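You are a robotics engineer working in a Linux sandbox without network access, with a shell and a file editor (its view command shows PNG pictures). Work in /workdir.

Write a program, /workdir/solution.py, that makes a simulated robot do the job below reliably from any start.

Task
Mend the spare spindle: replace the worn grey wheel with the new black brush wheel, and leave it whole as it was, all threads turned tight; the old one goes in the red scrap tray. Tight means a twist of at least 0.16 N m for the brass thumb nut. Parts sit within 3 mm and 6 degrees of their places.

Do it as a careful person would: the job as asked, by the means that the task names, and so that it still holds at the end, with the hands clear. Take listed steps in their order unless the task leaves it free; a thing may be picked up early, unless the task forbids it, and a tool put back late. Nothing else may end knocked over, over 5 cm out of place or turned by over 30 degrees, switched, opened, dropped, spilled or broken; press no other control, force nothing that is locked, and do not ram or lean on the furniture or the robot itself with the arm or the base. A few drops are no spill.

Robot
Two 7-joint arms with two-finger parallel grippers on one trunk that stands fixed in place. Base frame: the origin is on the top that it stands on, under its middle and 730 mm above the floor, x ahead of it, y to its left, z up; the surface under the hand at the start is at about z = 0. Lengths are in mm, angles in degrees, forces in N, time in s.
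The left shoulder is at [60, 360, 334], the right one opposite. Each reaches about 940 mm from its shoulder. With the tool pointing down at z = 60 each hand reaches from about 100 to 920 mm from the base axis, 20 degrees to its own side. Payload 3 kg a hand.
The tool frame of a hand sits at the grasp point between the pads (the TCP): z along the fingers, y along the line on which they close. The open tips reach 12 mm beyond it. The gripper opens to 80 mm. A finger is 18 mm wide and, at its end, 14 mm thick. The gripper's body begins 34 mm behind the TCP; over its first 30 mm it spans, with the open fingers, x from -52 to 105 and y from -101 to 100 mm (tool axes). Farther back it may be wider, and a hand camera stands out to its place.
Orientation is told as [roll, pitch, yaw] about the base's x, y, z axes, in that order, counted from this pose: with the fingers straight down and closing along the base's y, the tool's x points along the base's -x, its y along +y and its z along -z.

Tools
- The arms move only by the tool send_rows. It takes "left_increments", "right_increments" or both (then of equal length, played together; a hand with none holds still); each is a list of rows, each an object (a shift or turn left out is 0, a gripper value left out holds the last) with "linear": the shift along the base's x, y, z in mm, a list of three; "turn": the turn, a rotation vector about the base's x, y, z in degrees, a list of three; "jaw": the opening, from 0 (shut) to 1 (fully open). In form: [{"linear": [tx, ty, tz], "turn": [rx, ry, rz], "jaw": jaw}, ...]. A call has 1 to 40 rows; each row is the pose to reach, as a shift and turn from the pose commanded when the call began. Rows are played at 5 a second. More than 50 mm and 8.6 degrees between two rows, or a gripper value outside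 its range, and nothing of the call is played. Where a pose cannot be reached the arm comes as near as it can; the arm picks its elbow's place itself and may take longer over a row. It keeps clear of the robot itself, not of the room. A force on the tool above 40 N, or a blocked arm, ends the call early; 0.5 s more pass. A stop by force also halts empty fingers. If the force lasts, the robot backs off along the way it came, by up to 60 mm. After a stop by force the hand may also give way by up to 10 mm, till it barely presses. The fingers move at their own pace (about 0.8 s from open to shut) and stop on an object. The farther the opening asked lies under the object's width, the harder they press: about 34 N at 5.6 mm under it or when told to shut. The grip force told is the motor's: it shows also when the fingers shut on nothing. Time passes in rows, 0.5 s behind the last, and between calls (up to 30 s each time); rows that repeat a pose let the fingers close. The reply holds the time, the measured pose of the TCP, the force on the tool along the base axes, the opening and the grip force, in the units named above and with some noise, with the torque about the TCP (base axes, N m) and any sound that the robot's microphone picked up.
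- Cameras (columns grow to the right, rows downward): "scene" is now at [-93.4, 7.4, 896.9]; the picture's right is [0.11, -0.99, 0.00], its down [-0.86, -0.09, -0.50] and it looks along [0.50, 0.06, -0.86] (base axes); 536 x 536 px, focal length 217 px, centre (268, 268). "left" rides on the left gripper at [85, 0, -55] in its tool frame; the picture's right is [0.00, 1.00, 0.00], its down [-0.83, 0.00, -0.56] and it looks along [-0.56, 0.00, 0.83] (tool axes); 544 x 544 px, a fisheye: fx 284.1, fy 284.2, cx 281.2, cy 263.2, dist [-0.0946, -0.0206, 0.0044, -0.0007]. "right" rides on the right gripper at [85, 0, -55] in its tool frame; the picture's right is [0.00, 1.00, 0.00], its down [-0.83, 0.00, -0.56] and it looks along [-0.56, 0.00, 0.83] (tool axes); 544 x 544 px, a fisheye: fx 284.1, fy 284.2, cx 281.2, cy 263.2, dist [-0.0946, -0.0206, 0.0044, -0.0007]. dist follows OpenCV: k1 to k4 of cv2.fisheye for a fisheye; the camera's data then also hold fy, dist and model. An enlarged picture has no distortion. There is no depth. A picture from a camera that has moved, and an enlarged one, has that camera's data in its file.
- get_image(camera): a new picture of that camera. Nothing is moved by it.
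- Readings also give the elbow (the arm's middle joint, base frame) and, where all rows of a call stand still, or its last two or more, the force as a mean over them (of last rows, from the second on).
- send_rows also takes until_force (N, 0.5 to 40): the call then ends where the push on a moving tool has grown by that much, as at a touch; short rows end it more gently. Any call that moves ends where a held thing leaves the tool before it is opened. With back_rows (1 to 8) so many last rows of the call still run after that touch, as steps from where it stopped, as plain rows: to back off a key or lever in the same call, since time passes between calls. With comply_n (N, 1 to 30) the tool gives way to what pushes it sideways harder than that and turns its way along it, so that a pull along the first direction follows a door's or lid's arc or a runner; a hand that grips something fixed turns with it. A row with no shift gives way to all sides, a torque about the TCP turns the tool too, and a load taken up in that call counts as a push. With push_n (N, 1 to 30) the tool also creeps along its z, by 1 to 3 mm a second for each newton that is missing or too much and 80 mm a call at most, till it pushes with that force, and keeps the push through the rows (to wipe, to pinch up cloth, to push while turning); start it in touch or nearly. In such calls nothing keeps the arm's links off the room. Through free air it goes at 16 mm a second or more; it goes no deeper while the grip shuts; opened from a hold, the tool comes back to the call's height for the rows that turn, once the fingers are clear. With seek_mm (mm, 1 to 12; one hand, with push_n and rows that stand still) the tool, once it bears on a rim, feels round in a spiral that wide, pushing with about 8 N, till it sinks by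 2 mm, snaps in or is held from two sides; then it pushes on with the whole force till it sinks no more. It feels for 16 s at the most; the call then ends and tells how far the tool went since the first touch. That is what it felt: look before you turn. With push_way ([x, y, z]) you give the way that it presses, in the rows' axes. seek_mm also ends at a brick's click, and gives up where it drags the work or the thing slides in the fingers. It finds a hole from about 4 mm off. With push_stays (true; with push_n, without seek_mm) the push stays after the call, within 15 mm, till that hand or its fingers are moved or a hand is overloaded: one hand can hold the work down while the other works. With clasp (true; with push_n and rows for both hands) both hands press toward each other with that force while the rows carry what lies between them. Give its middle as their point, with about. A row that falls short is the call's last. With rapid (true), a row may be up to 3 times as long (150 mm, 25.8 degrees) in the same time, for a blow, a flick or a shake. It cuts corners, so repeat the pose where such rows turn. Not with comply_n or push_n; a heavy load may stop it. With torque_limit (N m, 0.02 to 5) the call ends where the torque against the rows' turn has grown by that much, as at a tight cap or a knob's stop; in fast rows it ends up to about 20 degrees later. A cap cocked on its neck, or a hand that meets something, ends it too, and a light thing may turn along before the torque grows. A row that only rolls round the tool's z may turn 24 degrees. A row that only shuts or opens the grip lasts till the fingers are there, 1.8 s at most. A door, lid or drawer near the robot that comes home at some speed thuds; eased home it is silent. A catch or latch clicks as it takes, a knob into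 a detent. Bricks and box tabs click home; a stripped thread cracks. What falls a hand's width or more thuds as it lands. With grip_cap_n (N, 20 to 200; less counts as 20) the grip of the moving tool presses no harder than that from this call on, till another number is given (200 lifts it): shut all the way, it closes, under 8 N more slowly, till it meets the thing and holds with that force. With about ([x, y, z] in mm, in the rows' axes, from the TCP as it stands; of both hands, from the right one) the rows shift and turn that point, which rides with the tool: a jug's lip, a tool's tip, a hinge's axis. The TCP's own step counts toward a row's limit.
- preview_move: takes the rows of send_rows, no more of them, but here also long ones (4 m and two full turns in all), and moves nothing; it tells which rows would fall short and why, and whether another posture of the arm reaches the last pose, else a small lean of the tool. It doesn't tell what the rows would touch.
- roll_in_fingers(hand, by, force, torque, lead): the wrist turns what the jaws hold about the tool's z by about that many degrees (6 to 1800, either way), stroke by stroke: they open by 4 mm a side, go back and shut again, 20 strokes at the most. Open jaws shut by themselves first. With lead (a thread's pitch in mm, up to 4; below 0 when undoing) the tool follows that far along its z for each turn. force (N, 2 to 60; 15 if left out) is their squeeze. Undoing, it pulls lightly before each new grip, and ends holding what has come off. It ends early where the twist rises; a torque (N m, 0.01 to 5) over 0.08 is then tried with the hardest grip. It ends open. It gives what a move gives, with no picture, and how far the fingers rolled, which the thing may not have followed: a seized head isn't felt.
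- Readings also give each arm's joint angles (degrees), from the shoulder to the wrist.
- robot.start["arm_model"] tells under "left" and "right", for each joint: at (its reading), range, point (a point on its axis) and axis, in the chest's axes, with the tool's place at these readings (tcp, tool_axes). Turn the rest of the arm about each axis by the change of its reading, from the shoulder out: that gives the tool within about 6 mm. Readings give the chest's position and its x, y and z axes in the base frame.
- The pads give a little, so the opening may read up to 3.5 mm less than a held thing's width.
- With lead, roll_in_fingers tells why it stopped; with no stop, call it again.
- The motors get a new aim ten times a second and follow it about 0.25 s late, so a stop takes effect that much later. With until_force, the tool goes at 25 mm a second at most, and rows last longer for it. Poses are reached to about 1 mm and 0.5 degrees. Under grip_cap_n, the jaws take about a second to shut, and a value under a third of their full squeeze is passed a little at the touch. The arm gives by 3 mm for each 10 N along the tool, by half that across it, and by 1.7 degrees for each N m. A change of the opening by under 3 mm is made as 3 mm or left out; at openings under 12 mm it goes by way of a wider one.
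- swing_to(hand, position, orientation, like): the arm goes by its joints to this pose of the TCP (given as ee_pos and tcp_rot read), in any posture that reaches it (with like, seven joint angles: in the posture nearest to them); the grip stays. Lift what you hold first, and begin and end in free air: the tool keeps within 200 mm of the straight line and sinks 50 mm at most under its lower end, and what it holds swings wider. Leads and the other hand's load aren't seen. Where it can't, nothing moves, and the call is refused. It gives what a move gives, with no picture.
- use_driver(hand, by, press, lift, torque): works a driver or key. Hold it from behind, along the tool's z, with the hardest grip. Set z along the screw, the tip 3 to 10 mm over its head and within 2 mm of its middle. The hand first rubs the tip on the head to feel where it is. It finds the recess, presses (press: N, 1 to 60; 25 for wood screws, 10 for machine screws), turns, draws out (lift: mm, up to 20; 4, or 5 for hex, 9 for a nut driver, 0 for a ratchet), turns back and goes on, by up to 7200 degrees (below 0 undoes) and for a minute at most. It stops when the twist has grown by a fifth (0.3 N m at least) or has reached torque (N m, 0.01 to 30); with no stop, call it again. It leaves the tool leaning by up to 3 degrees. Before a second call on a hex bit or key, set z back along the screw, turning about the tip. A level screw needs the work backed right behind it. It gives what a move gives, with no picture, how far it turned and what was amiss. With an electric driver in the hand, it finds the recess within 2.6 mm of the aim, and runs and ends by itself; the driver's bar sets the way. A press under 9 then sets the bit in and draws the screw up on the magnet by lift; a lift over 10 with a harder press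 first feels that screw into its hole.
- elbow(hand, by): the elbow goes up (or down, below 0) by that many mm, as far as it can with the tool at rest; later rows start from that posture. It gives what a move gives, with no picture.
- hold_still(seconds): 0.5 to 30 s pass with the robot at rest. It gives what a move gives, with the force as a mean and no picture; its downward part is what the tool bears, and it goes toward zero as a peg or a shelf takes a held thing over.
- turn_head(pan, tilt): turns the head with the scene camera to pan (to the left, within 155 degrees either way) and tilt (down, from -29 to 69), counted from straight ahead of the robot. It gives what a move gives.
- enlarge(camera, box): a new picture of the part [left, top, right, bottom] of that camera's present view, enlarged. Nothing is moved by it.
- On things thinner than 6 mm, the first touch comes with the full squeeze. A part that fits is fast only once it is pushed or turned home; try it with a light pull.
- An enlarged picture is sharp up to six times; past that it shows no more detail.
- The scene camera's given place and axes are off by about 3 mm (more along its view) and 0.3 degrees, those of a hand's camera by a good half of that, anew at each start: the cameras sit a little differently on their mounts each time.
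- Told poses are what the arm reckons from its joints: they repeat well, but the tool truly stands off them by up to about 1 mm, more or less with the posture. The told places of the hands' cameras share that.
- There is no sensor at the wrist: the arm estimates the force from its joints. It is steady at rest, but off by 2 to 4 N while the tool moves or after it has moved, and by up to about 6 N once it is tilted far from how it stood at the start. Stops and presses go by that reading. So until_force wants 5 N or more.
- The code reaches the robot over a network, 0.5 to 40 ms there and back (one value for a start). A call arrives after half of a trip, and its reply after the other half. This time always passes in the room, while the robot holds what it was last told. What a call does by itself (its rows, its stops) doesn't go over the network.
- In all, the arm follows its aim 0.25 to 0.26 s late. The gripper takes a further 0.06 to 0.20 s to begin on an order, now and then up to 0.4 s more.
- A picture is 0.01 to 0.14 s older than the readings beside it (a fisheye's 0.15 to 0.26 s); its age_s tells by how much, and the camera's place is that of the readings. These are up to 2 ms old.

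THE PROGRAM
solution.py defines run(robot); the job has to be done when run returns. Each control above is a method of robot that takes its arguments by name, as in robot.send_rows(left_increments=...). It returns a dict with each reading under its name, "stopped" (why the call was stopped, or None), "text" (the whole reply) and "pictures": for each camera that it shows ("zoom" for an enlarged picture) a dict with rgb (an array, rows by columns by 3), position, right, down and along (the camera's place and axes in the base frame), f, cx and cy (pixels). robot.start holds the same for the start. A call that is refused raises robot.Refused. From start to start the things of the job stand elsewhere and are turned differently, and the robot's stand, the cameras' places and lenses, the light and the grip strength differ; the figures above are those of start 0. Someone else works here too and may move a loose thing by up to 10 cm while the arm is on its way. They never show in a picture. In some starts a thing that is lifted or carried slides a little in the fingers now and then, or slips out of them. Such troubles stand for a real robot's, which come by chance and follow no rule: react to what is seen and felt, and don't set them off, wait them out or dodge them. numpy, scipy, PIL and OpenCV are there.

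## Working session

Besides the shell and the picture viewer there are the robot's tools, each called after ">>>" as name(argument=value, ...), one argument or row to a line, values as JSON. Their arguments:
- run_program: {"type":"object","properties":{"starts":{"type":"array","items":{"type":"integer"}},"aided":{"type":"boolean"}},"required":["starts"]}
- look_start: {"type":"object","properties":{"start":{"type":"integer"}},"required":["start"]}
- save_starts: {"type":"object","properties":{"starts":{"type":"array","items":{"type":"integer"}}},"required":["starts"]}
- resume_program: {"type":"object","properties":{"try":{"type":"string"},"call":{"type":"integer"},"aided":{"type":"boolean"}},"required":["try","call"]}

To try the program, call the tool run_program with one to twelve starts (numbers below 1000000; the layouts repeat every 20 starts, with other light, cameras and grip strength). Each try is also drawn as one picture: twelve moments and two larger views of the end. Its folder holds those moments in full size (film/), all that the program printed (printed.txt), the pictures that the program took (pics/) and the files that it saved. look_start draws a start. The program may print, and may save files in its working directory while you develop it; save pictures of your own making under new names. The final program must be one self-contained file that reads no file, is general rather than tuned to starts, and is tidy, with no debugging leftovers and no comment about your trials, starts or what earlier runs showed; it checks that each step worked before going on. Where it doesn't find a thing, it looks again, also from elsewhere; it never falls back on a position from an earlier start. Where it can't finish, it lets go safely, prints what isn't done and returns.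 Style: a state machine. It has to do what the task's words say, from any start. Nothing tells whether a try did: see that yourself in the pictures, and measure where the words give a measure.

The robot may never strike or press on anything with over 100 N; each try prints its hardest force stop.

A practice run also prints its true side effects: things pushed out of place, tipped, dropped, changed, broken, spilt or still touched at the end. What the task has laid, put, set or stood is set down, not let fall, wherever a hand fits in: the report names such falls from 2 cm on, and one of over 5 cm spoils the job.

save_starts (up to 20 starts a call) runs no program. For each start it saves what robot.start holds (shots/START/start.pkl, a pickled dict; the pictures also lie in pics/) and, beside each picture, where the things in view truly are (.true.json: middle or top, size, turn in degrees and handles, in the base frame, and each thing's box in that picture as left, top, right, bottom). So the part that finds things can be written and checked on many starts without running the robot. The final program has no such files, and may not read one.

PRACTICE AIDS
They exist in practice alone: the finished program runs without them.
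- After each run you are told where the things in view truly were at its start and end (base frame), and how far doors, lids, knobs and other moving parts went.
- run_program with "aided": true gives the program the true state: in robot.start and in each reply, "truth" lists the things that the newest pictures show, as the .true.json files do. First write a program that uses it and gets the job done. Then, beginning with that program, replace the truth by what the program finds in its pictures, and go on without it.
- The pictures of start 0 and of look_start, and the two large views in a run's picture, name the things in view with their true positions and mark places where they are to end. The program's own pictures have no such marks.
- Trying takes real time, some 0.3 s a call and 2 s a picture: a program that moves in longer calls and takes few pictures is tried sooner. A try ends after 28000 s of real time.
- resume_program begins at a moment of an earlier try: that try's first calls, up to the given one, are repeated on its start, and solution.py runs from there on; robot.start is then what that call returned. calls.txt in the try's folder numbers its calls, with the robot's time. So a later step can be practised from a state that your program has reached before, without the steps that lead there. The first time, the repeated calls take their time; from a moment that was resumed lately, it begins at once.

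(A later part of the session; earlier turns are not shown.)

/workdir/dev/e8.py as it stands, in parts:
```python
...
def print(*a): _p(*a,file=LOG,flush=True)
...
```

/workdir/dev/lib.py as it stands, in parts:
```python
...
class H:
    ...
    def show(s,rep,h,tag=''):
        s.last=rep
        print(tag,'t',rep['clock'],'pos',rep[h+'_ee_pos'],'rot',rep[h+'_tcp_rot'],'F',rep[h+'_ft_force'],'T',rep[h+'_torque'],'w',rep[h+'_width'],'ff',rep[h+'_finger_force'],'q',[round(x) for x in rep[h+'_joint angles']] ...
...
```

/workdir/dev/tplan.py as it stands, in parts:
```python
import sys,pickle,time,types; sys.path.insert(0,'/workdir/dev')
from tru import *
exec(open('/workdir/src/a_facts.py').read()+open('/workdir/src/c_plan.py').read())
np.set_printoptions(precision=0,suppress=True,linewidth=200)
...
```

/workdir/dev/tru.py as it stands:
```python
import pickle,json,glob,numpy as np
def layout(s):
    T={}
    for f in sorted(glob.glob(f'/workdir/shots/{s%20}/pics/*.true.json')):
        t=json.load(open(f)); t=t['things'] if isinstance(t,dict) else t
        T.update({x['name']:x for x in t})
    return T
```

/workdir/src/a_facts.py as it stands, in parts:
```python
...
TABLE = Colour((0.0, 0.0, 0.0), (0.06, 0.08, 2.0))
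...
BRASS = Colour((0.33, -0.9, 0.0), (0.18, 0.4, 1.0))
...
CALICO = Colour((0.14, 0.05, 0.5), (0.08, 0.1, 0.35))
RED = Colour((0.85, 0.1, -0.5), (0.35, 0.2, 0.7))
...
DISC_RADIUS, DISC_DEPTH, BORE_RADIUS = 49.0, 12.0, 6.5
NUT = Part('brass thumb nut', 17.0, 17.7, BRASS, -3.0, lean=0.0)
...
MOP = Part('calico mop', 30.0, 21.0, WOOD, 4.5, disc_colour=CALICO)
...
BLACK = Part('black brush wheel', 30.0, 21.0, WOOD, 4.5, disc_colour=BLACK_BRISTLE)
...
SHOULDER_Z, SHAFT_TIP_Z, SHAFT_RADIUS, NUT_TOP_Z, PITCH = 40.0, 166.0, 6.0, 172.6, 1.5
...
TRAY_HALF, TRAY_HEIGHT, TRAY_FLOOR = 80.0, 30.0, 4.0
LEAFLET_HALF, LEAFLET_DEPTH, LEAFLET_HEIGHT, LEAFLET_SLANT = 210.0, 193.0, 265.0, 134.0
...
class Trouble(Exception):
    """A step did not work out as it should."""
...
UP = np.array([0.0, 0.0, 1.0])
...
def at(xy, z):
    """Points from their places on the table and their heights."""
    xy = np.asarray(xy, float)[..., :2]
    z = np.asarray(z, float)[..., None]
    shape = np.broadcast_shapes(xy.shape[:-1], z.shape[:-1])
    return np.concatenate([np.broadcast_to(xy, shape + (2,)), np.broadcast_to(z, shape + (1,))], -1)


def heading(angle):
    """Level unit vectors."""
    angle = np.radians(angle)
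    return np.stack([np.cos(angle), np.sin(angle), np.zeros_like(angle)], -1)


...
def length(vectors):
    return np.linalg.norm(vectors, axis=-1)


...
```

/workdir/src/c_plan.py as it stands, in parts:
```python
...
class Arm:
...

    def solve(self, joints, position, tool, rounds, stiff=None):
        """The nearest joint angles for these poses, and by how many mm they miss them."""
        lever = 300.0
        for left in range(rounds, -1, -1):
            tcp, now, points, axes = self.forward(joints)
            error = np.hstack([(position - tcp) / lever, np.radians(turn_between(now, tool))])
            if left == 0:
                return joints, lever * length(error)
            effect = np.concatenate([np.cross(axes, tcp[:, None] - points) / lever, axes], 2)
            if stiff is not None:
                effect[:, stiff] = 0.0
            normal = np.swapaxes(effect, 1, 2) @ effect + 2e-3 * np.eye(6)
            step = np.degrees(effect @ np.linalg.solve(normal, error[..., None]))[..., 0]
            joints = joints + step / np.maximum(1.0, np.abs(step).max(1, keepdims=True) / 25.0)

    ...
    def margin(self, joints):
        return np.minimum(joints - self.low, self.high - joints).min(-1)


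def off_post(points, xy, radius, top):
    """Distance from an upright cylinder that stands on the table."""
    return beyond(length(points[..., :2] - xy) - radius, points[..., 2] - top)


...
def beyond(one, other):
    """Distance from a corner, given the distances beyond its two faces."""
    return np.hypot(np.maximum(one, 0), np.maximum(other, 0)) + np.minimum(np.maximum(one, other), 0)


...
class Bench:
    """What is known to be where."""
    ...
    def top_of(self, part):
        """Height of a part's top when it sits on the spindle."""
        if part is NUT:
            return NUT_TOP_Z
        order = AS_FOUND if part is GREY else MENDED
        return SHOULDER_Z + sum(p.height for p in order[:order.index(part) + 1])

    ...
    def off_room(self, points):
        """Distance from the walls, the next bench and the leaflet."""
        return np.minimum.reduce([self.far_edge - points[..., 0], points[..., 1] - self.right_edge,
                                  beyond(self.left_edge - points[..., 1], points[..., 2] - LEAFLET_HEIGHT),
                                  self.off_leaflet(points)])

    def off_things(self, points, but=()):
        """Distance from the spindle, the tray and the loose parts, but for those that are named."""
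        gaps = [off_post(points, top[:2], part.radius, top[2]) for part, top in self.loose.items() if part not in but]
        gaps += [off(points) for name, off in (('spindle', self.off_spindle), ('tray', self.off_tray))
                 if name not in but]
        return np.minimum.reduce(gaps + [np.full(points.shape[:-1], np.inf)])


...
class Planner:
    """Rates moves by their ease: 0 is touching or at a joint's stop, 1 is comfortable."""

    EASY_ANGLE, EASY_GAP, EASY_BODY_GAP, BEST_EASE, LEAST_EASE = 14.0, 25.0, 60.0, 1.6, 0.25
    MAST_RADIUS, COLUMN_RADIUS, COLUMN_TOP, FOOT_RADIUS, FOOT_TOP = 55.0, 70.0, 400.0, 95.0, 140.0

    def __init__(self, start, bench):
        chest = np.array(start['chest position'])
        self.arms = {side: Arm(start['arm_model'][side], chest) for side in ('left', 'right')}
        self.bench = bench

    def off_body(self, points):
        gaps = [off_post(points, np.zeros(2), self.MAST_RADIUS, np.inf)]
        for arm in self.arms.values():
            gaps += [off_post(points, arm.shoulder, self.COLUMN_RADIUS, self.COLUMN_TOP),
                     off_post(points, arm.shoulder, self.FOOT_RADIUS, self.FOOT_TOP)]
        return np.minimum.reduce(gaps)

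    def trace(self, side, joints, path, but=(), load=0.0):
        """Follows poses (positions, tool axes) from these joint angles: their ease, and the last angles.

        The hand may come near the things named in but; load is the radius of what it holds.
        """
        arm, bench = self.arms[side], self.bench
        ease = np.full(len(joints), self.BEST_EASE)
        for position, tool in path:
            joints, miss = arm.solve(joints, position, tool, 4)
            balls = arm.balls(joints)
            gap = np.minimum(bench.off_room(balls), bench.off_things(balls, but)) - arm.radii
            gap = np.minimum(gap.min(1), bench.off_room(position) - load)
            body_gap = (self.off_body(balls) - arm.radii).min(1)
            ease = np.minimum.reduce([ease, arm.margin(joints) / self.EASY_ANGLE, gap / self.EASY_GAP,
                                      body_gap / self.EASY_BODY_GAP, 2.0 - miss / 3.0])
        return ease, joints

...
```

View /workdir/pics/m.png

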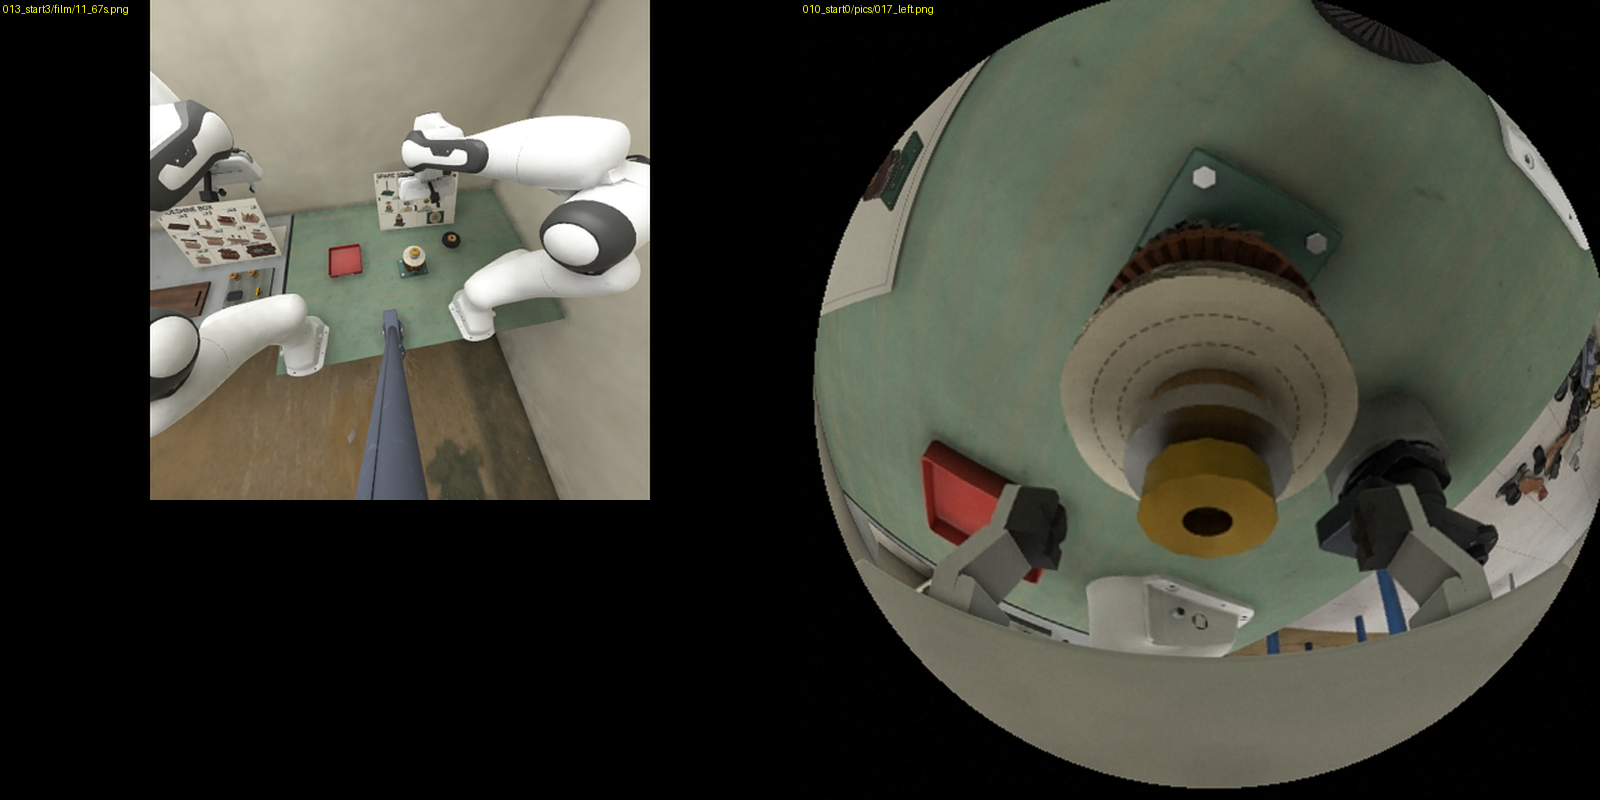

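```bash
cd /workdir && python3 - <<'E'
import re
s=open('src/c_plan.py').read()
s=s.replace("""    EASY_ANGLE, EASY_GAP, EASY_BODY_GAP, BEST_EASE, LEAST_EASE = 14.0, 25.0, 60.0, 1.6, 0.25
    MAST_RADIUS, COLUMN_RADIUS, COLUMN_TOP, FOOT_RADIUS, FOOT_TOP = 55.0, 70.0, 400.0, 95.0, 140.0
""","""    EASY_ANGLE, EASY_GAP, BEST_EASE, LEAST_EASE = 14.0, 25.0, 1.6, 0.25
    MAST = [(75.0, 0.0, 150.0), (25.0, 0.0, np.inf)]        # radius, bottom, top
    ARM_BASE = [(100.0, 0.0, 140.0), (82.0, 0.0, 460.0), (125.0, 240.0, 440.0)]
""")
s=s.replace("""        gaps = [off_post(points, np.zeros(2), self.MAST_RADIUS, np.inf)]
        for arm in self.arms.values():
            gaps += [off_post(points, arm.shoulder, self.COLUMN_RADIUS, self.COLUMN_TOP),
                     off_post(points, arm.shoulder, self.FOOT_RADIUS, self.FOOT_TOP)]
        return np.minimum.reduce(gaps)
""","""        posts = [(np.zeros(2), self.MAST)] + [(arm.shoulder, self.ARM_BASE) for arm in self.arms.values()]
        return np.minimum.reduce([off_post(points, xy, radius, top, bottom)
                                  for xy, shape in posts for radius, bottom, top in shape])
""")
s=s.replace("""            gap = np.minimum(bench.off_room(balls), bench.off_things(balls, but)) - arm.radii
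            gap = np.minimum(gap.min(1), bench.off_room(position) - load)
            body_gap = (self.off_body(balls) - arm.radii).min(1)
            ease = np.minimum.reduce([ease, arm.margin(joints) / self.EASY_ANGLE, gap / self.EASY_GAP,
                                      body_gap / self.EASY_BODY_GAP, 2.0 - miss / 3.0])
""","""            gap = np.minimum.reduce([bench.off_room(balls), bench.off_things(balls, but), self.off_body(balls)])
            gap = np.minimum((gap - arm.radii).min(1), bench.off_room(position) - load)
            ease = np.minimum.reduce([ease, arm.margin(joints) / self.EASY_ANGLE, gap / self.EASY_GAP, 2.0 - miss / 3.0])
""")
s=s.replace('''def off_post(points, xy, radius, top):
    """Distance from an upright cylinder that stands on the table."""
    return beyond(length(points[..., :2] - xy) - radius, points[..., 2] - top)
''','''def off_post(points, xy, radius, top, bottom=0.0):
    """Distance from an upright cylinder."""
    return beyond(length(points[..., :2] - xy) - radius, np.maximum(points[..., 2] - top, bottom - points[..., 2]))
''')
open('src/c_plan.py','w').write(s)
E
python3 dev/tplan.py | cut -c1-150 | sed -e 's/q\[[^]]*\]//g' | paste - - | cut -c1-200
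cat > src/b_vision.py <<'E'

# ---------------------------------------------------------------------------- seeing

class View:
    """A picture and the camera that took it."""

    def __init__(self, picture, shift=0.0):
        self.picture = picture
        self.rgb = picture['rgb'].astype(np.float32)
        self.position = np.array(picture['position']) + shift
        self.axes = np.array([picture['right'], picture['down'], picture['along']])

    def pixels(self, points):
        """Columns and rows at which points show."""
        picture = self.picture
        x, y, z = np.moveaxis((points - self.position) @ self.axes.T, -1, 0)
        if picture.get('model') == 'fisheye':
            aside = np.hypot(x, y) + 1e-9
            angle = np.arctan2(aside, z)
            scale = angle * np.polyval([*picture['dist'][::-1], 1.0], np.minimum(angle, 1.3) ** 2) / aside
        else:
            scale = 1.0 / np.maximum(z, 1e-3)
        return np.stack([picture['cx'] + picture['f'] * x * scale,
                         picture['cy'] + picture.get('fy', picture['f']) * y * scale], -1)

    def grain(self, point):
        """How many mm of a level plane one pixel covers there."""
        corners = self.pixels(point + np.array([[0.0, 0.0, 0.0], [1.0, 0.0, 0.0], [0.0, 1.0, 0.0]]))
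        return abs(np.linalg.det(corners[1:] - corners[0]) + 1e-9) ** -0.5

    def sample(self, image, points):
        """The values of an image of this view at a table of points; 0 where they are out of view."""
        where = np.clip(self.pixels(points) - 0.5, -9.0, 9999.0).astype(np.float32)
        return cv2.remap(image, where, None, cv2.INTER_LINEAR)

    def box_round(self, centre, half):
        """The square of this picture that shows a level square round a point."""
        corners = self.pixels(centre + half * np.array([[1, 1, 0], [1, -1, 0], [-1, 1, 0], [-1, -1, 0]]))
        size = min(self.rgb.shape[:2])
        side = float(np.clip(np.ptp(corners, axis=0).max(), size / 6, size * 0.7))
        left, top = np.clip(self.pixels(centre) - side / 2, 0, size - side - 1)
        return [int(left), int(top), int(left + side), int(top + side)]


class Plan:
    """A level square as a view shows it, drawn to scale: rows along x, columns along y."""

    def __init__(self, view, centre, half, finest):
        grain = view.grain(centre)
        self.step = max(finest, min(0.8 * grain, 4.0 * finest))
        ticks = np.arange(-int(half / self.step), int(half / self.step) + 1) * self.step
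        self.points = centre + at(np.stack(np.meshgrid(ticks, ticks, indexing='ij'), -1), 0.0)
        smooth = cv2.GaussianBlur(view.rgb, (0, 0), max(0.5, 0.45 * self.step / grain))
        self.logs = np.log(view.sample(smooth, self.points) + 3.0)
        self.seen = view.sample(np.ones(smooth.shape[:2], np.float32), self.points) > 0.99
        self._tones = None

    @property
    def tones(self):
        """Colours against the table's, which takes out the light and the camera's cast."""
        if self._tones is None:
            red, green, blue = np.moveaxis(cv2.GaussianBlur(self.logs, (0, 0), 0.8), -1, 0)
            tones = np.stack([red - green, blue - green, green], -1)
            hues = tones[self.seen & (green > 3.3)][:, :2]
            if len(hues) < 100:
                raise Trouble('the place is out of view')
            table = np.median(hues[hues[:, 0] <= np.quantile(hues[:, 0], 0.25)], 0)
            for _ in range(4):
                near = length((hues - table) / TABLE.spread[:2]) < 1.0
                table = hues[near].mean(0) if near.any() else table
            tones[..., :2] -= table
            weight = self.seen * np.exp(-0.5 * length(tones[..., :2] / TABLE.spread[:2]) ** 4) + 1e-6
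            reach = int(110.0 / self.step) | 1
            tones[..., 2] -= cv2.blur(weight * green, (reach, reach)) / cv2.blur(weight, (reach, reach))
            self._tones = tones
        return self._tones

    def like(self, colour):
        """From 0 to 1: how like this colour each point is."""
        return self.seen * np.exp(-0.35 * length((self.tones - colour.mean) / colour.spread) ** 2)

    def _polar(self, radius):
        ticks = np.arange(-int(radius / self.step) - 3, int(radius / self.step) + 4) * self.step
        offsets = ticks[:, None] + 1j * ticks[None, :]
        return np.abs(offsets), np.angle(offsets)

    def zone(self, values, inner, outer):
        """The mean of the values in a ring round each point."""
        distance, _ = self._polar(outer)
        ring = (distance >= inner) & (distance <= outer)
        return signal.fftconvolve(values, ring / ring.sum(), 'same')

    def rings(self, radii):
        """From 0 to 1 for each radius: how much of such a circle round each point is an edge."""
        along_x, along_y = (ndimage.gaussian_filter(self.logs, (1, 1, 0), order) for order in ((1, 0, 0), (0, 1, 0)))
        slope = along_x + 1j * along_y
        edges = (slope ** 2).sum(-1) / ((np.abs(slope) ** 2).sum(-1) + 0.03 ** 2)
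        edges *= ndimage.binary_erosion(self.seen, iterations=3)
        for radius in radii:
            distance, angle = self._polar(radius)
            ring = np.exp(-0.5 * ((distance - radius) / (0.7 * self.step)) ** 2)
            yield signal.fftconvolve(edges, ring * np.exp(-2j * angle) / ring.sum(), 'same').real

    def best(self, scores, centre, reach):
        """The highest score within reach of the centre, and its point."""
        scores = np.where(length(self.points[..., :2] - centre[:2]) <= reach, scores, -np.inf)
        index = np.unravel_index(scores.argmax(), scores.shape)
        return scores[index], self.points[index]


def spot_part(view, part, centre, reach, allowed=None):
    """Seeks a part with its top at the centre's height, by outline and colours: score and place."""
    plan = Plan(view, centre, reach + part.radius + 25.0, 0.7)
    outline, bore = plan.rings((part.hub, BORE_RADIUS))
    marks = [0.6 * outline + 0.4 * bore, plan.zone(plan.like(part.hub_colour), BORE_RADIUS + 2.0, part.hub - 2.0)]
    if part.disc_colour:
        marks.append(plan.zone(plan.like(part.disc_colour), part.hub + 8.0, DISC_RADIUS - 7.0))
    else:
        marks.append(0.25 + plan.zone(plan.like(TABLE), part.hub + 8.0, part.hub + 16.0))
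    scores = np.prod(np.clip(marks, 0.0, 1.0), 0) ** (1 / 3) * np.clip(marks[0] / 0.45, 0.0, 1.0)
    return plan.best(scores if allowed is None else scores * allowed(plan.points), centre, reach)


def spot_spindle(view, centre, reach):
    """Seeks the nut on top of the mop: score and place."""
    nut = Plan(view, at(centre, NUT_TOP_Z), reach + 60.0, 1.5)
    mop = Plan(view, at(centre, Bench().top_of(MOP) - DISC_DEPTH), reach + 60.0, nut.step)
    marks = [next(nut.rings((NUT.hub,))), nut.zone(nut.like(BRASS), BORE_RADIUS + 2.0, NUT.hub - 2.0),
             next(mop.rings((DISC_RADIUS,))), mop.zone(mop.like(CALICO), 36.0, DISC_RADIUS - 3.0)]
    return nut.best(np.prod(np.clip(marks, 0.0, 1.0), 0) ** 0.25, centre, reach)


def spot_tray(view, centre, reach):
    """Seeks the red square, of which a part may be hidden: score, place and yaw."""
    plan = Plan(view, centre, reach + 130.0, 2.5)
    evidence = np.clip(2.0 * plan.like(RED), 0.0, 1.0) - plan.like(TABLE)
    ticks = np.arange(-int(140.0 / plan.step), int(140.0 / plan.step) + 1) * plan.step
    offsets = at(np.stack(np.meshgrid(ticks, ticks, indexing='ij'), -1), 0.0)
    found = []
    for yaw in np.arange(-45.0, 45.0, 5.0):
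        out = np.maximum(np.abs(offsets @ heading(yaw)), np.abs(offsets @ heading(yaw + 90.0))) - TRAY_HALF
        inside, outside = (out < 0.0) & (out > -20.0), (out > 0.0) & (out < 16.0)
        marks = [signal.fftconvolve(evidence, band / band.sum(), 'same') for band in (inside, outside)]
        found.append((*plan.best(np.sqrt(np.maximum(marks[0], 0.0) * np.maximum(-marks[1], 0.0)), centre, reach), yaw))
    return max(found, key=lambda entry: entry[0])


def spot_table(view):
    """The table's far, left and right edges, and the leaflet's foot and yaw (None if it is not seen)."""
    plan = Plan(view, np.array([400.0, -100.0, 0.0]), 850.0, 5.0)
    table = np.clip(2.0 * plan.like(TABLE), 0.0, 1.0).astype(np.float32)
    pieces, _ = ndimage.label(ndimage.binary_opening(table > 0.5, iterations=2))
    sizes = np.bincount(pieces.ravel())
    top = plan.points[(sizes[pieces] > 0.25 * sizes[1:].max()) & (pieces > 0)]
    ahead = top[top[:, 0] > 250.0]
    edges = np.quantile(ahead[:, 0], 0.998), np.quantile(ahead[:, 1], 0.998), np.quantile(ahead[:, 1], 0.002)

    def table_at(feet, yaw, spots):
        """How much table shows at spots given as (back from the foot, across, up)."""
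        points = at(feet, 0.0)[:, None] + np.array(spots) @ np.array([heading(yaw), heading(yaw + 90.0), UP])
        behind = view.position + (points - view.position) * view.position[2] / (view.position[2] - points[..., 2:])
        cells = (behind - plan.points[0, 0]) / plan.step
        return cv2.remap(table, cells[..., 1::-1].astype(np.float32), None, cv2.INTER_LINEAR).mean(1)

    slant, across = LEAFLET_SLANT / LEAFLET_HEIGHT, np.linspace(-1.0, 1.0, 15) * (LEAFLET_HALF - 8.0)
    face = [(slant * up, side, up) for up in (6.0, 15.0) for side in across]
    face += [(slant * up, side, up) for up in (30.0, 50.0, 70.0, 90.0) for side in across[[0, -1]]]
    front = [(back, side, 0.0) for back in (-7.0, -16.0) for side in across]
    flanks = [(slant * up, way * (LEAFLET_HALF + out), up) for up in (0.0, 15.0, 30.0, 50.0) for way in (-1, 1)
              for out in (8.0, 20.0)]
    feet = np.stack([a.ravel() for a in np.meshgrid(np.arange(250.0, edges[0] - 80.0, 5.0),
                                                    np.arange(edges[2], edges[1], 8.0))], 1)
    best = (0.45, None, 0.0)
    for yaw in np.arange(-45.0, 46.0, 3.0):
        scores = (table_at(feet, yaw, front) + table_at(feet, yaw, flanks)) / 2 - 1.5 * table_at(feet, yaw, face)
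        best = max(best, (scores.max(), feet[scores.argmax()], yaw), key=lambda entry: entry[0])
    return edges, best[1:]


def gauge_top(view, part, guess, reach, rises=(0.0,)):
    """Measures the middle of a part's top from the edges of hub and bore: (share of edge found, point).

    It lies within reach of the guess, and is sought at these heights over it. Its distance from the camera comes
    from its size.
    """
    def at_rise(rise):
        centre = guess + rise * UP
        plan = Plan(view, centre, reach + part.hub + 4.0, 0.4)
        return plan.best(sum(plan.rings((part.hub, BORE_RADIUS))), centre, reach)

    top = max(map(at_rise, rises), key=lambda entry: entry[0])[1]
    logs = np.log(cv2.GaussianBlur(view.rgb, (0, 0), 0.8) + 12.0)
    spokes = np.tile(heading(np.arange(0.0, 360.0, 4.0)), (2, 1))
    radii = np.repeat([part.hub, BORE_RADIUS], len(spokes) // 2)
    slack = max(0.12, 0.5 * view.grain(top)) + 0.2 * (part is NUT) * (radii == part.hub)
    for window in (1.5, 0.8):
        steps = np.linspace(-window, window, 31)
        points = top + (radii[:, None] + steps)[..., None] * spokes[:, None]
        contrast = length(np.gradient(ndimage.gaussian_filter1d(view.sample(logs, points), 1.0, axis=1), axis=1))
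        peak = contrast.argmax(1)
        clear = (peak > 0) & (peak < len(steps) - 1) & (contrast.max(1) > 0.04 * window / 15 / view.grain(top) / 3)
        rays = points[np.arange(len(peak)), peak] - view.position

        def misfit(middle):
            edge = view.position + rays * (middle[2] - view.position[2]) / rays[:, 2:]
            return ((length(edge - middle) - radii) / slack)[clear]

        if clear.sum() < 20:
            return 0.0, top
        top = optimize.least_squares(misfit, top, loss='cauchy').x
    return np.sum(np.abs(misfit(top)) < 1.5) / len(radii), top


def along_ray(view, point, z):
    """The point at height z that shows where this one does."""
    return view.position + (point - view.position) * (z - view.position[2]) / (point[2] - view.position[2])

E
cat > dev/env.py <<'E'
import sys,glob,json,time,pickle; sys.path.insert(0,'/workdir/dev')
from tru import *
exec(''.join(open('/workdir/src/'+f).read() for f in('a_facts.py','b_vision.py','c_plan.py')))
np.set_printoptions(precision=2,suppress=True,linewidth=200)
def load(f):
    f=f.replace('.png',''); p=json.load(open(f+'.json')); p['rgb']=cv2.imread(f+'.png')[...,::-1].copy(); return p
def pics(run): return sorted(glob.glob(f'/workdir/runs/{run}/pics/*.png'))[3:]
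E
cat > dev/tsurvey.py <<'E'
exec(open('/workdir/dev/env.py').read())
for s in(0,1,3,5,6,7,9,10,12,14,17,19):
    fs=pics(f'010_start{s}'); T=layout(s); V=[View(load(f)) for f in fs]; t=time.time()
    sp=np.array(T['brass thumb nut']['centre']); b=np.array(T['black brush wheel']['centre']); tr=np.array(T['spindle scrap']['top']); L=T['leaflet']
    foot=np.array(L['centre'][:2])-96.5*heading(L['yaw']+90.)[:2]
    e,(lf,yaw)=spot_table(V[0]); print(s,'edges',(np.array(e)-[sp[0]+455,sp[1]+625,sp[1]-620]).round(),'leaf',None if lf is None else (lf-foot).round(),yaw-L['yaw']-90,end=' ')
    sc,p,y=spot_tray(V[0],np.array([350.,100,15]),550); print('tray %.2f'%sc,(p-tr)[:2].round(),y,end=' ')
    for v,c in((V[1],280),(V[2],-340)):
        sc,p=spot_spindle(v,np.array([370.,c]),400); print('sp %.2f'%sc,(p-sp)[:2].round(),end=' ')
        sc,p=spot_part(v,BLACK,np.array([370.,c,30]),400); print('blk %.2f'%sc,(p-b)[:2].round(),end=' ')
    print('%.1fs'%(time.time()-t))
    print('     nut',*['%.2f %s'%(q,p-at(sp,172.6)) for q,p in (gauge_top(V[i],NUT,at(sp,172.6)+[2,-3,0],8) for i in(4,6,8,10))])
E
python3 dev/tsurvey.py
```

```text
0 [185. -45.] nut l az-90 l0 e1.07   tilt l az-180 l47 e1.60  	     black [ 199. -290.] NONE  any NONE 0.6s
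1 [285.   5.] nut l az-60 l0 e1.52   tilt l az-130 l47 e1.60  	     black [ 191. -198.] l az-180 l47 e1.45   any l az-180 l47 e1.45  0.6s
2 [235. -45.] nut l az-70 l0 e1.60   tilt l az-180 l47 e1.60  	     black [ 266. -331.] l az-170 l47 e1.60   any l az-170 l47 e1.60  0.6s
3 [ 285. -145.] nut l az-70 l0 e1.60   tilt l az-180 l47 e1.60  	     black [ 403. -383.] l az-130 l47 e0.90   any r az-180 l25 e1.60  0.6s
4 [285. -95.] nut l az-70 l0 e1.60   tilt l az-180 l47 e1.60  	     black [ 297. -279.] l az170 l47 e1.60   any l az170 l47 e1.60  0.6s
5 [235.   5.] nut l az-50 l0 e1.02   tilt l az70 l47 e1.60  	     black [ 246. -148.] l az110 l47 e1.06   any l az100 l25 e1.57  0.6s
6 [ 235. -195.] nut l az-90 l0 e0.52   tilt l az-180 l47 e1.60  	     black [ 307. -368.] l az-150 l47 e1.11   any l az-160 l25 e1.60  0.6s
7 [285. -95.] nut l az-70 l0 e1.60   tilt l az-130 l47 e1.60  	     black [ 246. -263.] l az160 l47 e1.44   any l az160 l47 e1.44  0.6s
8 [235. -45.] nut l az-70 l0 e1.60   tilt l az-180 l47 e1.60  	     black [ 275. -321.] l az-180 l47 e1.60   any l az-180 l47 e1.60  0.6s
9 [285.   5.] nut l az-50 l0 e1.52   tilt l az-180 l47 e1.60  	     black [ 205. -136.] l az140 l47 e1.10   any l az110 l25 e1.40  0.6s
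10 [ 285. -145.] nut l az-70 l0 e1.60   tilt l az-180 l47 e1.60  	     black [ 289. -499.] NONE  any r az-180 l47 e1.60  0.6s
11 [285. -95.] nut l az-70 l0 e1.60   tilt l az-180 l47 e1.60  	     black [ 278. -286.] l az170 l47 e1.60   any l az170 l47 e1.60  0.6s
12 [235.   5.] nut l az-50 l0 e1.02   tilt l az-180 l47 e1.60  	     black [ 111. -218.] NONE  any NONE 0.6s
13 [285. -95.] nut l az-70 l0 e1.60   tilt l az-180 l47 e1.60  	     black [ 266. -272.] l az160 l47 e1.60   any l az160 l47 e1.60  0.6s
14 [235. -45.] nut l az-70 l0 e1.60   tilt l az-150 l47 e1.60  	     black [ 267. -194.] l az130 l47 e1.46   any l az130 l25 e1.49  0.6s
15 [235. -45.] nut l az-70 l0 e1.60   tilt l az-180 l47 e1.60  	     black [ 272. -266.] l az-150 l47 e0.95   any l az160 l25 e1.60  0.6s
16 [185. -45.] nut l az-70 l0 e1.07   tilt l az-180 l47 e1.60  	     black [ 234. -224.] l az150 l47 e1.09   any l az170 l25 e1.55  0.6s
17 [ 235. -195.] nut l az-90 l0 e0.51   tilt l az-180 l47 e1.60  	     black [ 337. -343.] NONE  any l az-160 l25 e1.33  0.6s
18 [235. -45.] nut l az-70 l0 e1.60   tilt l az-180 l47 e1.60  	     black [ 280. -274.] l az-140 l47 e1.20   any l az150 l25 e1.60  0.6s
19 [ 285. -145.] nut l az-70 l0 e1.60   tilt l az-130 l47 e1.60  	     black [ 252. -357.] l az-160 l47 e0.68   any r az-140 l47 e1.19  0.6s
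0 edges [15. 10.  0.] leaf None 3.0 tray 0.19 [56.  3.] 40.0 sp 0.57 [2. 4.] blk 0.11 [277. 246.] sp 0.85 [2. 4.] blk 0.94 [2. 4.] 3.6s
     nut 0.97 [-1.01 -1.24 -1.18] 0.98 [ 0.72  1.47 -2.25] 0.92 [ 0.7  1.9 -1.5] 0.96 [-1.15 -1.07 -1.05]
1 edges [ 20.  10. -10.] leaf None -16.0 tray 0.19 [54.  3.] 40.0 sp 0.78 [ 2. -1.] blk 0.15 [175. 204.] sp 0.41 [ 2. -2.] blk 0.95 [ 3. -3.] 4.0s
     nut 0.97 [ 1.24 -0.23  1.7 ] 0.94 [-0.8  -1.1   0.74] 0.92 [-0.81 -0.29  1.16] 0.93 [ 0.21 -0.1   2.04]
3 edges [10. 10.  0.] leaf None 3.0 tray 0.19 [-49.   8.] 40.0 sp 0.31 [  4. 653.] blk 0.14 [ -26. 1018.] sp 0.91 [-2.  3.] blk 0.90 [-0.  4.] 3.7s
     nut 0.97 [-0.07 -0.44  1.06] 0.97 [ 0.44 -0.76  0.77] 0.89 [-0.42  0.17  1.46] 0.93 [ 0.15 -0.62  1.52]
5 edges [ 20.   5. -15.] leaf None -8.0 tray 0.20 [  6. -46.] -45.0 sp 0.81 [ 0. -2.] blk 0.12 [ 60. 149.] sp 0.43 [ 0. -3.] blk 0.95 [-1. -4.] 3.6s
     nut 0.97 [ 2.03 -4.28 -3.62] 0.97 [-3.29  5.57 -3.67] 0.93 [-3.66  5.88 -3.44] 0.92 [ 3.03 -4.41 -3.59]
6 edges [ 25.  10. -10.] leaf None 0.0 tray 0.20 [-33.   5.] 40.0 sp 0.37 [ 22. 668.] blk 0.15 [ 36. 959.] sp 0.92 [10. -1.] blk 0.91 [13. -2.] 3.7s
     nut 0.93 [ 2.3  -1.39 -0.97] 0.94 [-1.55  0.39 -0.93] 0.75 [-2.08  2.04 -1.44] 0.92 [ 2.   -2.44 -0.81]
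7 edges [15. 10.  0.] leaf None -12.0 tray 0.38 [-9.  2.] 0.0 sp 0.34 [  7. 644.] blk 0.15 [114. 927.] sp 0.83 [2. 2.] blk 0.92 [4. 2.] 3.3s
     nut 0.97 [ 0.78 -1.64  1.7 ] 0.96 [0.83 2.14 1.43] 0.93 [0.46 3.38 1.56] 0.92 [ 1.49 -2.02  1.99]
9 edges [345.   0. -15.] leaf None 6.0 tray 0.35 [-11. -13.] 0.0 sp 0.53 [-6. -6.] blk 0.12 [148. 136.] sp 0.41 [ 194. -240.] blk 0.92 [-2. -6.] 4.9s
     nut 0.98 [-0.83 -1.2  -0.72] 0.98 [ 0.55  1.47 -0.77] 0.89 [-0.16  2.57 -0.76] 0.95 [-0.26 -1.31  0.32]
10 edges [20. 15. -5.] leaf None 15.0 tray 0.33 [-5.  3.] 0.0 sp 0.33 [  8. 656.] blk 0.14 [  83. 1113.] sp 0.92 [2. 0.] blk 0.88 [ 2. -0.] 3.5s
     nut 0.97 [ 2.15 -2.16 -2.81] 0.94 [-1.24  2.62 -3.3 ] 0.91 [-0.85  3.8  -3.1 ] 0.97 [ 2.35 -2.63 -2.54]
12 edges [ 15.   5. -10.] leaf None 6.0 tray 0.24 [-10. -15.] 0.0 sp 0.66 [-2. -4.] blk 0.14 [188. 218.] sp 0.35 [114. -72.] blk 0.94 [-4. -4.] 3.3s
     nut 0.97 [ 0.7  -2.57 -4.33] 0.89 [-1.32  1.25 -5.18] 0.90 [-1.68  2.29 -4.69] 0.93 [ 1.53 -2.83 -3.97]
14 edges [15. 10.  0.] leaf None -2.0 tray 0.28 [-15.  -6.] -5.0 sp 0.44 [-2.  2.] blk 0.13 [174. 222.] sp 0.65 [-2.  0.] blk 0.95 [-2.  2.] 3.2s
     nut 0.97 [-0.59 -1.37 -0.03] 0.96 [ 1.47  0.91 -0.44] 0.88 [ 1.02  2.07 -0.63] 0.92 [-0.21 -1.99  0.23]
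17 edges [10. 10.  0.] leaf None 2.0 tray 0.33 [-8.  2.] -5.0 sp 0.34 [ 14. 662.] blk 0.19 [-25. 991.] sp 0.91 [2. 0.] blk 0.90 [1. 1.] 3.3s
     nut 0.97 [-1.71 -0.09 -2.77] 0.97 [-0.21 -0.21 -1.99] 0.93 [ 0.1   0.29 -2.53] 0.97 [-1.73 -1.12 -2.25]
19 edges [15. 10.  5.] leaf None -6.0 tray 0.20 [-47.   8.] 40.0 sp 0.31 [  4. 658.] blk 0.16 [108. 979.] sp 0.91 [-5.  4.] blk 0.92 [-5.  6.] 3.4s
     nut 0.98 [ 0.99 -1.51 -3.06] 0.95 [-0.71  1.52 -3.57] 0.92 [-0.9   2.33 -3.47] 0.95 [ 1.44 -1.86 -3.43]
```

```bash
cd /workdir && cat > dev/t1.py <<'E'
exec(open('/workdir/dev/env.py').read())
rows=[]
for s in(0,5,7,9,17):
    V=View(load(pics(f'010_start{s}')[0])); p=Plan(V,np.array([400.0,-100.0,0.0]),850.,5.)
    f=lambda a:np.repeat(np.clip(a,0,1)[::-1,::-1,None]*255,3,2)
    rows.append(np.vstack([np.exp(p.logs)[::-1,::-1,::-1],f(p.like(TABLE)),f(0.3+p.tones[...,0]*3),f(p.tones[...,0]/1.5)]))
cv2.imwrite('/workdir/pics/m.png',np.hstack(rows).clip(0,255).astype(np.uint8))
E
python3 dev/t1.py
```

```text
(no output)
```

View /workdir/pics/m.png

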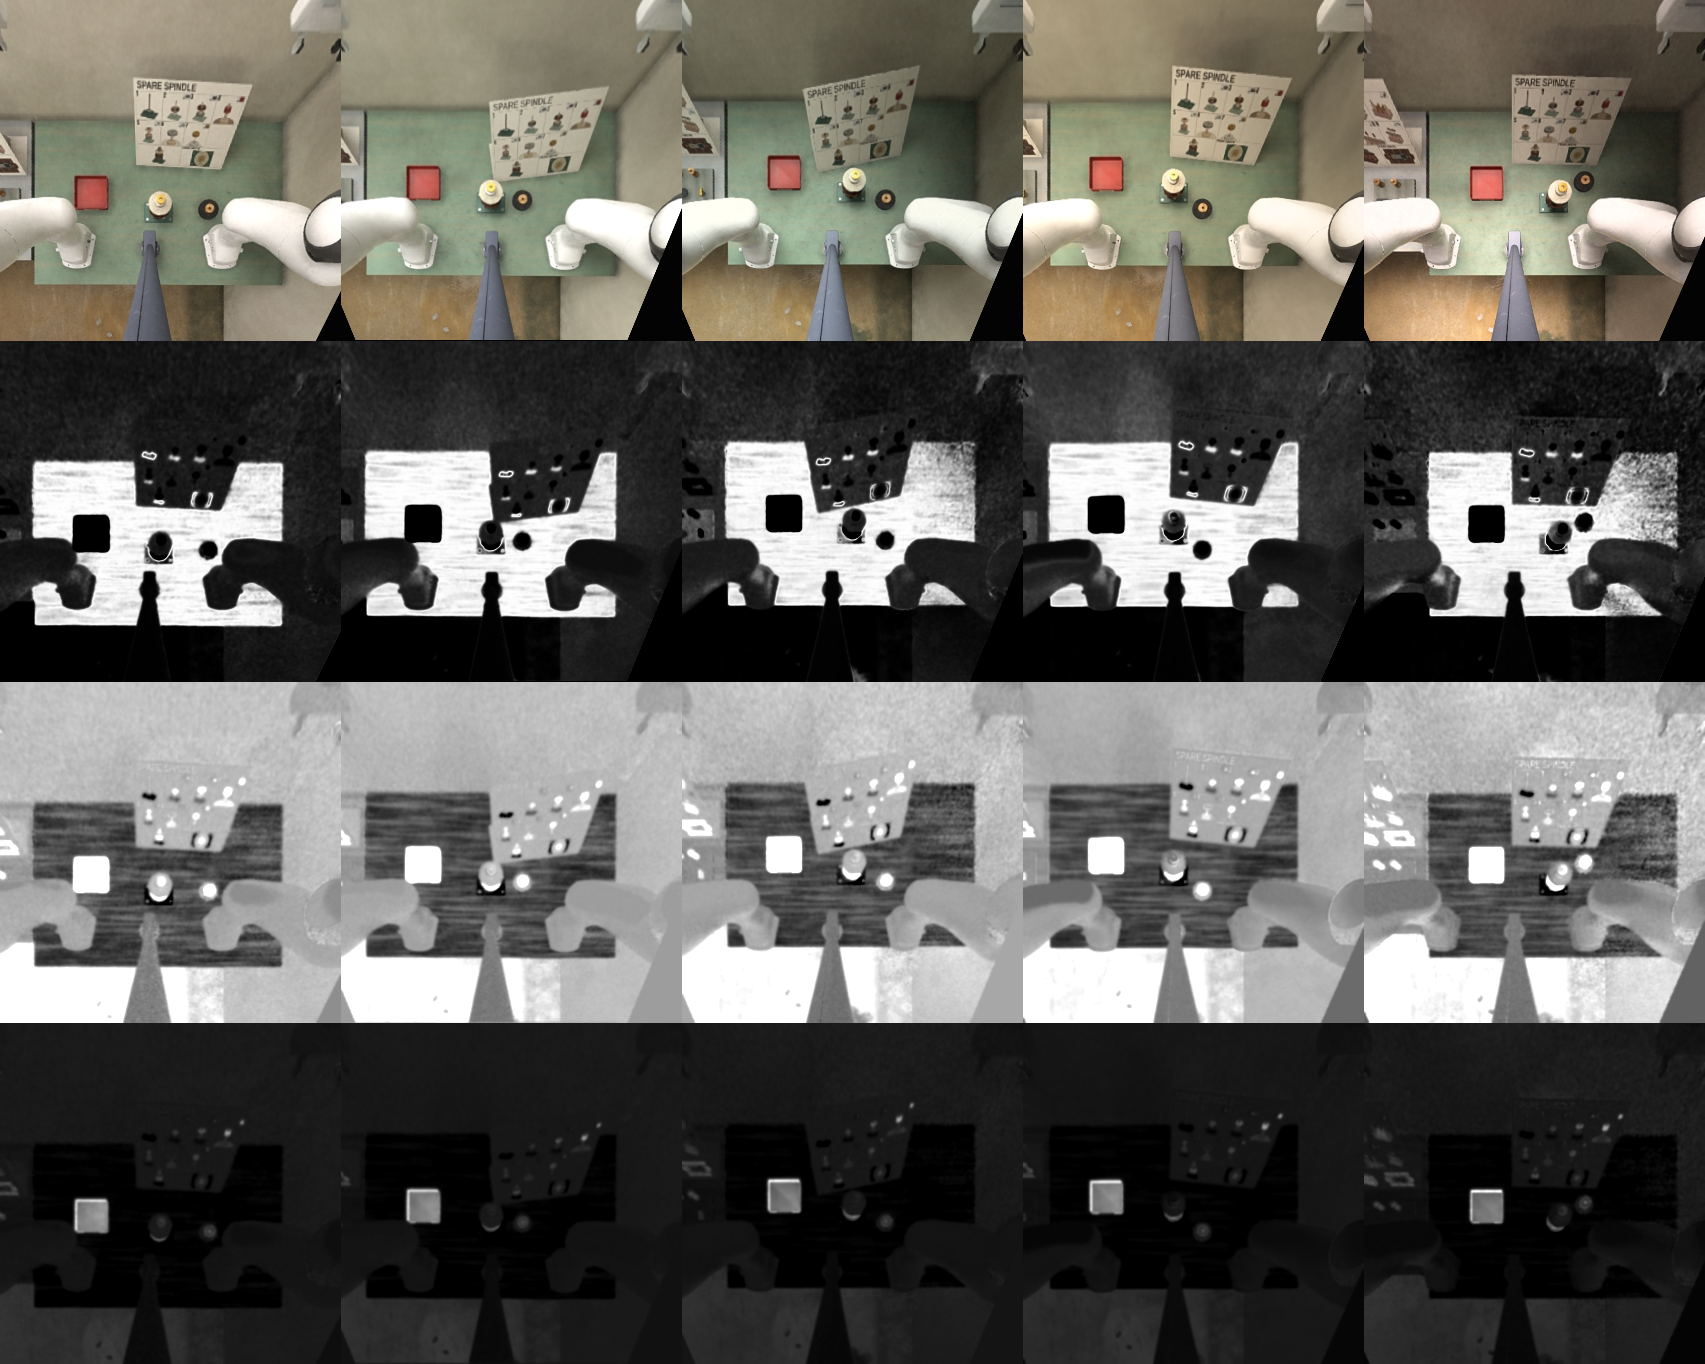

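```bash
cd /workdir && python3 - <<'E'
s=open('src/b_vision.py').read()
s=s.replace("""    evidence = np.clip(2.0 * plan.like(RED), 0.0, 1.0) - plan.like(TABLE)
""","""    red = np.clip((plan.tones[..., 0] - 0.35) / 0.2, 0.0, 1.0) * (plan.tones[..., 1] > -0.15)
    evidence = red * plan.seen - plan.table()
""")
s=s.replace("(out < 0.0) & (out > -20.0), (out > 0.0) & (out < 16.0)","(out < 0.0) & (out > -20.0), (out > 6.0) & (out < 22.0)")
s=s.replace("np.arange(-int(140.0 / plan.step), int(140.0 / plan.step) + 1)","np.arange(-int(145.0 / plan.step), int(145.0 / plan.step) + 1)")
s=s.replace("""    def _polar(self""",'''    def table(self):
        return np.clip((self.like(TABLE) - 0.3) / 0.35, 0.0, 1.0).astype(np.float32)

    def _polar(self''')
s=s.replace("np.clip(2.0 * plan.like(TABLE), 0.0, 1.0).astype(np.float32)","plan.table()")
s=s.replace("plan.zone(plan.like(TABLE), part.hub + 8.0","plan.zone(plan.table(), part.hub + 8.0")
s+='''
def sight_axis(sightings):
    """From the nut's top as seen in several poses: where its axis is, and how the camera is off on its mount.

    A sighting is a view, the tool's axes and the point seen. All lines of sight have to meet at the nut's height.
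    """
    def misfit(unknown):
        gaps = []
        for view, tool, point in sightings:
            shift = tool @ unknown[2:]
            gaps += [*(along_ray(view, point, NUT_TOP_Z - shift[2]) + shift)[:2] - unknown[:2],
                     0.3 * (point[2] + shift[2] - NUT_TOP_Z)]
        return gaps

    unknown = optimize.least_squares(misfit, np.r_[sightings[0][2][:2], 0.0, 0.0, 0.0]).x
    return unknown[:2], unknown[2:]

'''
open('src/b_vision.py','w').write(s)
s=open('dev/tsurvey.py').read()
s=s[:s.index("    print('     nut'")]+'''    M=np.array([[0,1,0],[-.83,0,-.56],[-.56,0,.83]]); M/=length(M)[:,None]
    S=[(V[i],V[i].axes.T@M,gauge_top(V[i],NUT,at(sp,172.6)+[2,-3,0],8)[1]) for i in(4,6,8,10)]
    A,d=sight_axis(S); print('    axis',A-sp[:2],'shift',d,'res',*[p+R@d-at(A,172.6) for v,R,p in S])
'''
open('dev/tsurvey.py','w').write(s)
E
python3 dev/tsurvey.py
```

```text
0 edges [10.  9.  5.] leaf [4. 3.] 0.0 tray 0.80 [10.  3.] 0.0 sp 0.57 [2. 4.] blk 0.11 [277. 246.] sp 0.85 [2. 4.] blk 0.94 [2. 4.] 3.6s
    axis [-0.03 -0.03] shift [ 0.4   1.48 -1.06] res [ 0.09 -0.12 -0.13] [-0.33  0.41 -1.19] [-0.35  0.83 -0.44] [-0.05  0.05  0.01]
1 edges [10.  5. -5.] leaf [6. 5.] -1.0 tray 0.79 [4. 3.] 0.0 sp 0.78 [ 2. -1.] blk 0.15 [175. 204.] sp 0.41 [ 2. -2.] blk 0.95 [ 3. -3.] 3.9s
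    axis [ 0.21 -0.85] shift [-0.17 -0.79  1.79] res [ 0.44  0.07 -0.09] [-0.41  0.29 -1.05] [-0.43  1.11 -0.63] [-0.59  0.18  0.25]
3 edges [0. 5. 5.] leaf [ 2. -1.] 0.0 tray 0.84 [3. 4.] 0.0 sp 0.31 [  4. 653.] blk 0.14 [ -26. 1018.] sp 0.91 [-2.  3.] blk 0.90 [-0.  4.] 3.3s
    axis [ 0.07 -0.49] shift [-1.    0.05  2.35] res [ 0.4  -0.81 -1.28] [-0.16  0.57 -1.57] [-1.04  1.5  -0.88] [ 0.64 -0.99 -0.82]
5 edges [ 10.   0. -10.] leaf [ 4. -8.] -2.0 tray 0.82 [6. 1.] 0.0 sp 0.81 [ 0. -2.] blk 0.12 [ 60. 149.] sp 0.43 [ 0. -3.] blk 0.95 [-1. -4.] 3.4s
    axis [-0.51  0.71] shift [ 5.25 -0.07 -2.99] res [-0.15 -0.47 -0.65] [-0.12  0.32 -0.7 ] [-0.45  0.67 -0.45] [ 0.8  -0.64 -0.59]
6 edges [20.  5. -5.] leaf [18.  2.] 0.0 tray 0.81 [14.  1.] 0.0 sp 0.37 [ 22. 668.] blk 0.15 [ 36. 959.] sp 0.92 [10. -1.] blk 0.91 [13. -2.] 3.6s
    axis [ 0.27 -0.52] shift [ 1.4  -0.92 -0.18] res [ 0.53 -0.12 -0.8 ] [-0.33  0.15 -0.76] [-0.85  1.82 -1.27] [ 0.23 -1.17 -0.64]
7 edges [5. 5. 5.] leaf [8. 0.] 0.0 tray 0.88 [7. 2.] 0.0 sp 0.34 [  7. 644.] blk 0.15 [114. 927.] sp 0.83 [2. 2.] blk 0.92 [4. 2.] 3.9s
    axis [0.98 0.28] shift [1.07 0.92 2.66] res [ 0.07 -0.54 -0.96] [-0.42  0.47 -1.23] [-0.78  1.71 -1.1 ] [ 0.77 -0.91 -0.67]
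9 edges [  5. -10. -10.] leaf [ 4. -8.] 0.0 tray 0.79 [-1. -3.] 0.0 sp 0.53 [-6. -6.] blk 0.12 [148. 136.] sp 0.41 [ 194. -240.] blk 0.92 [-2. -6.] 3.4s
    axis [0.01 0.06] shift [0.11 1.13 0.67] res [ 0.08 -0.6  -1.38] [-0.39  0.75 -1.43] [-1.09  1.85 -1.43] [ 0.65 -0.7  -0.35]
10 edges [10. 10.  0.] leaf [10.  0.] 0.0 tray 0.81 [7. 3.] 0.0 sp 0.33 [  8. 656.] blk 0.14 [  83. 1113.] sp 0.92 [2. 0.] blk 0.88 [ 2. -0.] 3.7s
    axis [0.73 0.18] shift [ 2.51 -0.02 -2.19] res [ 0.15 -0.18 -0.63] [-0.71  0.28 -1.11] [-0.3   1.47 -0.91] [ 0.33 -0.65 -0.37]
12 edges [ 5.  0. -5.] leaf [ 1. -2.] 0.0 tray 0.71 [5. 1.] -5.0 sp 0.66 [-2. -4.] blk 0.14 [188. 218.] sp 0.35 [114. -72.] blk 0.94 [-4. -4.] 3.5s
    axis [-0.   -0.78] shift [ 1.56 -0.02 -3.47] res [-0.09 -0.43 -0.87] [-0.53  0.69 -1.71] [-0.89  1.73 -1.22] [ 0.73 -0.69 -0.51]
14 edges [5. 5. 5.] leaf [0. 1.] 1.0 tray 0.85 [0. 4.] 0.0 sp 0.44 [-2.  2.] blk 0.13 [174. 222.] sp 0.65 [-2.  0.] blk 0.95 [-2.  2.] 3.6s
    axis [ 0.59 -0.41] shift [0.09 1.49 0.63] res [ 0.06 -0.14 -0.65] [-0.37  0.51 -1.06] [-0.82  1.67 -1.25] [ 0.44 -0.75 -0.39]
17 edges [ 5.  0. 15.] leaf [ 8. -3.] 2.0 tray 0.85 [2. 2.] 0.0 sp 0.34 [ 14. 662.] blk 0.19 [-25. 991.] sp 0.91 [2. 0.] blk 0.90 [1. 1.] 3.5s
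    axis [-0.91 -0.25] shift [-0.62  0.88 -1.92] res [ 0.26  0.06 -0.85] [-0.37  0.13 -0.07] [-0.06  0.63 -0.62] [ 0.24 -0.96 -0.33]
19 edges [ 0.  5. 10.] leaf [-1.  7.] 0.0 tray 0.89 [1. 5.] 0.0 sp 0.31 [  4. 658.] blk 0.16 [108. 979.] sp 0.91 [-5.  4.] blk 0.92 [-5.  6.] 3.6s
    axis [0.25 0.03] shift [ 1.59  0.03 -2.94] res [-0.04 -0.14 -0.12] [-0.19  0.08 -0.63] [-0.38  0.9  -0.53] [ 0.41 -0.49 -0.49]
```

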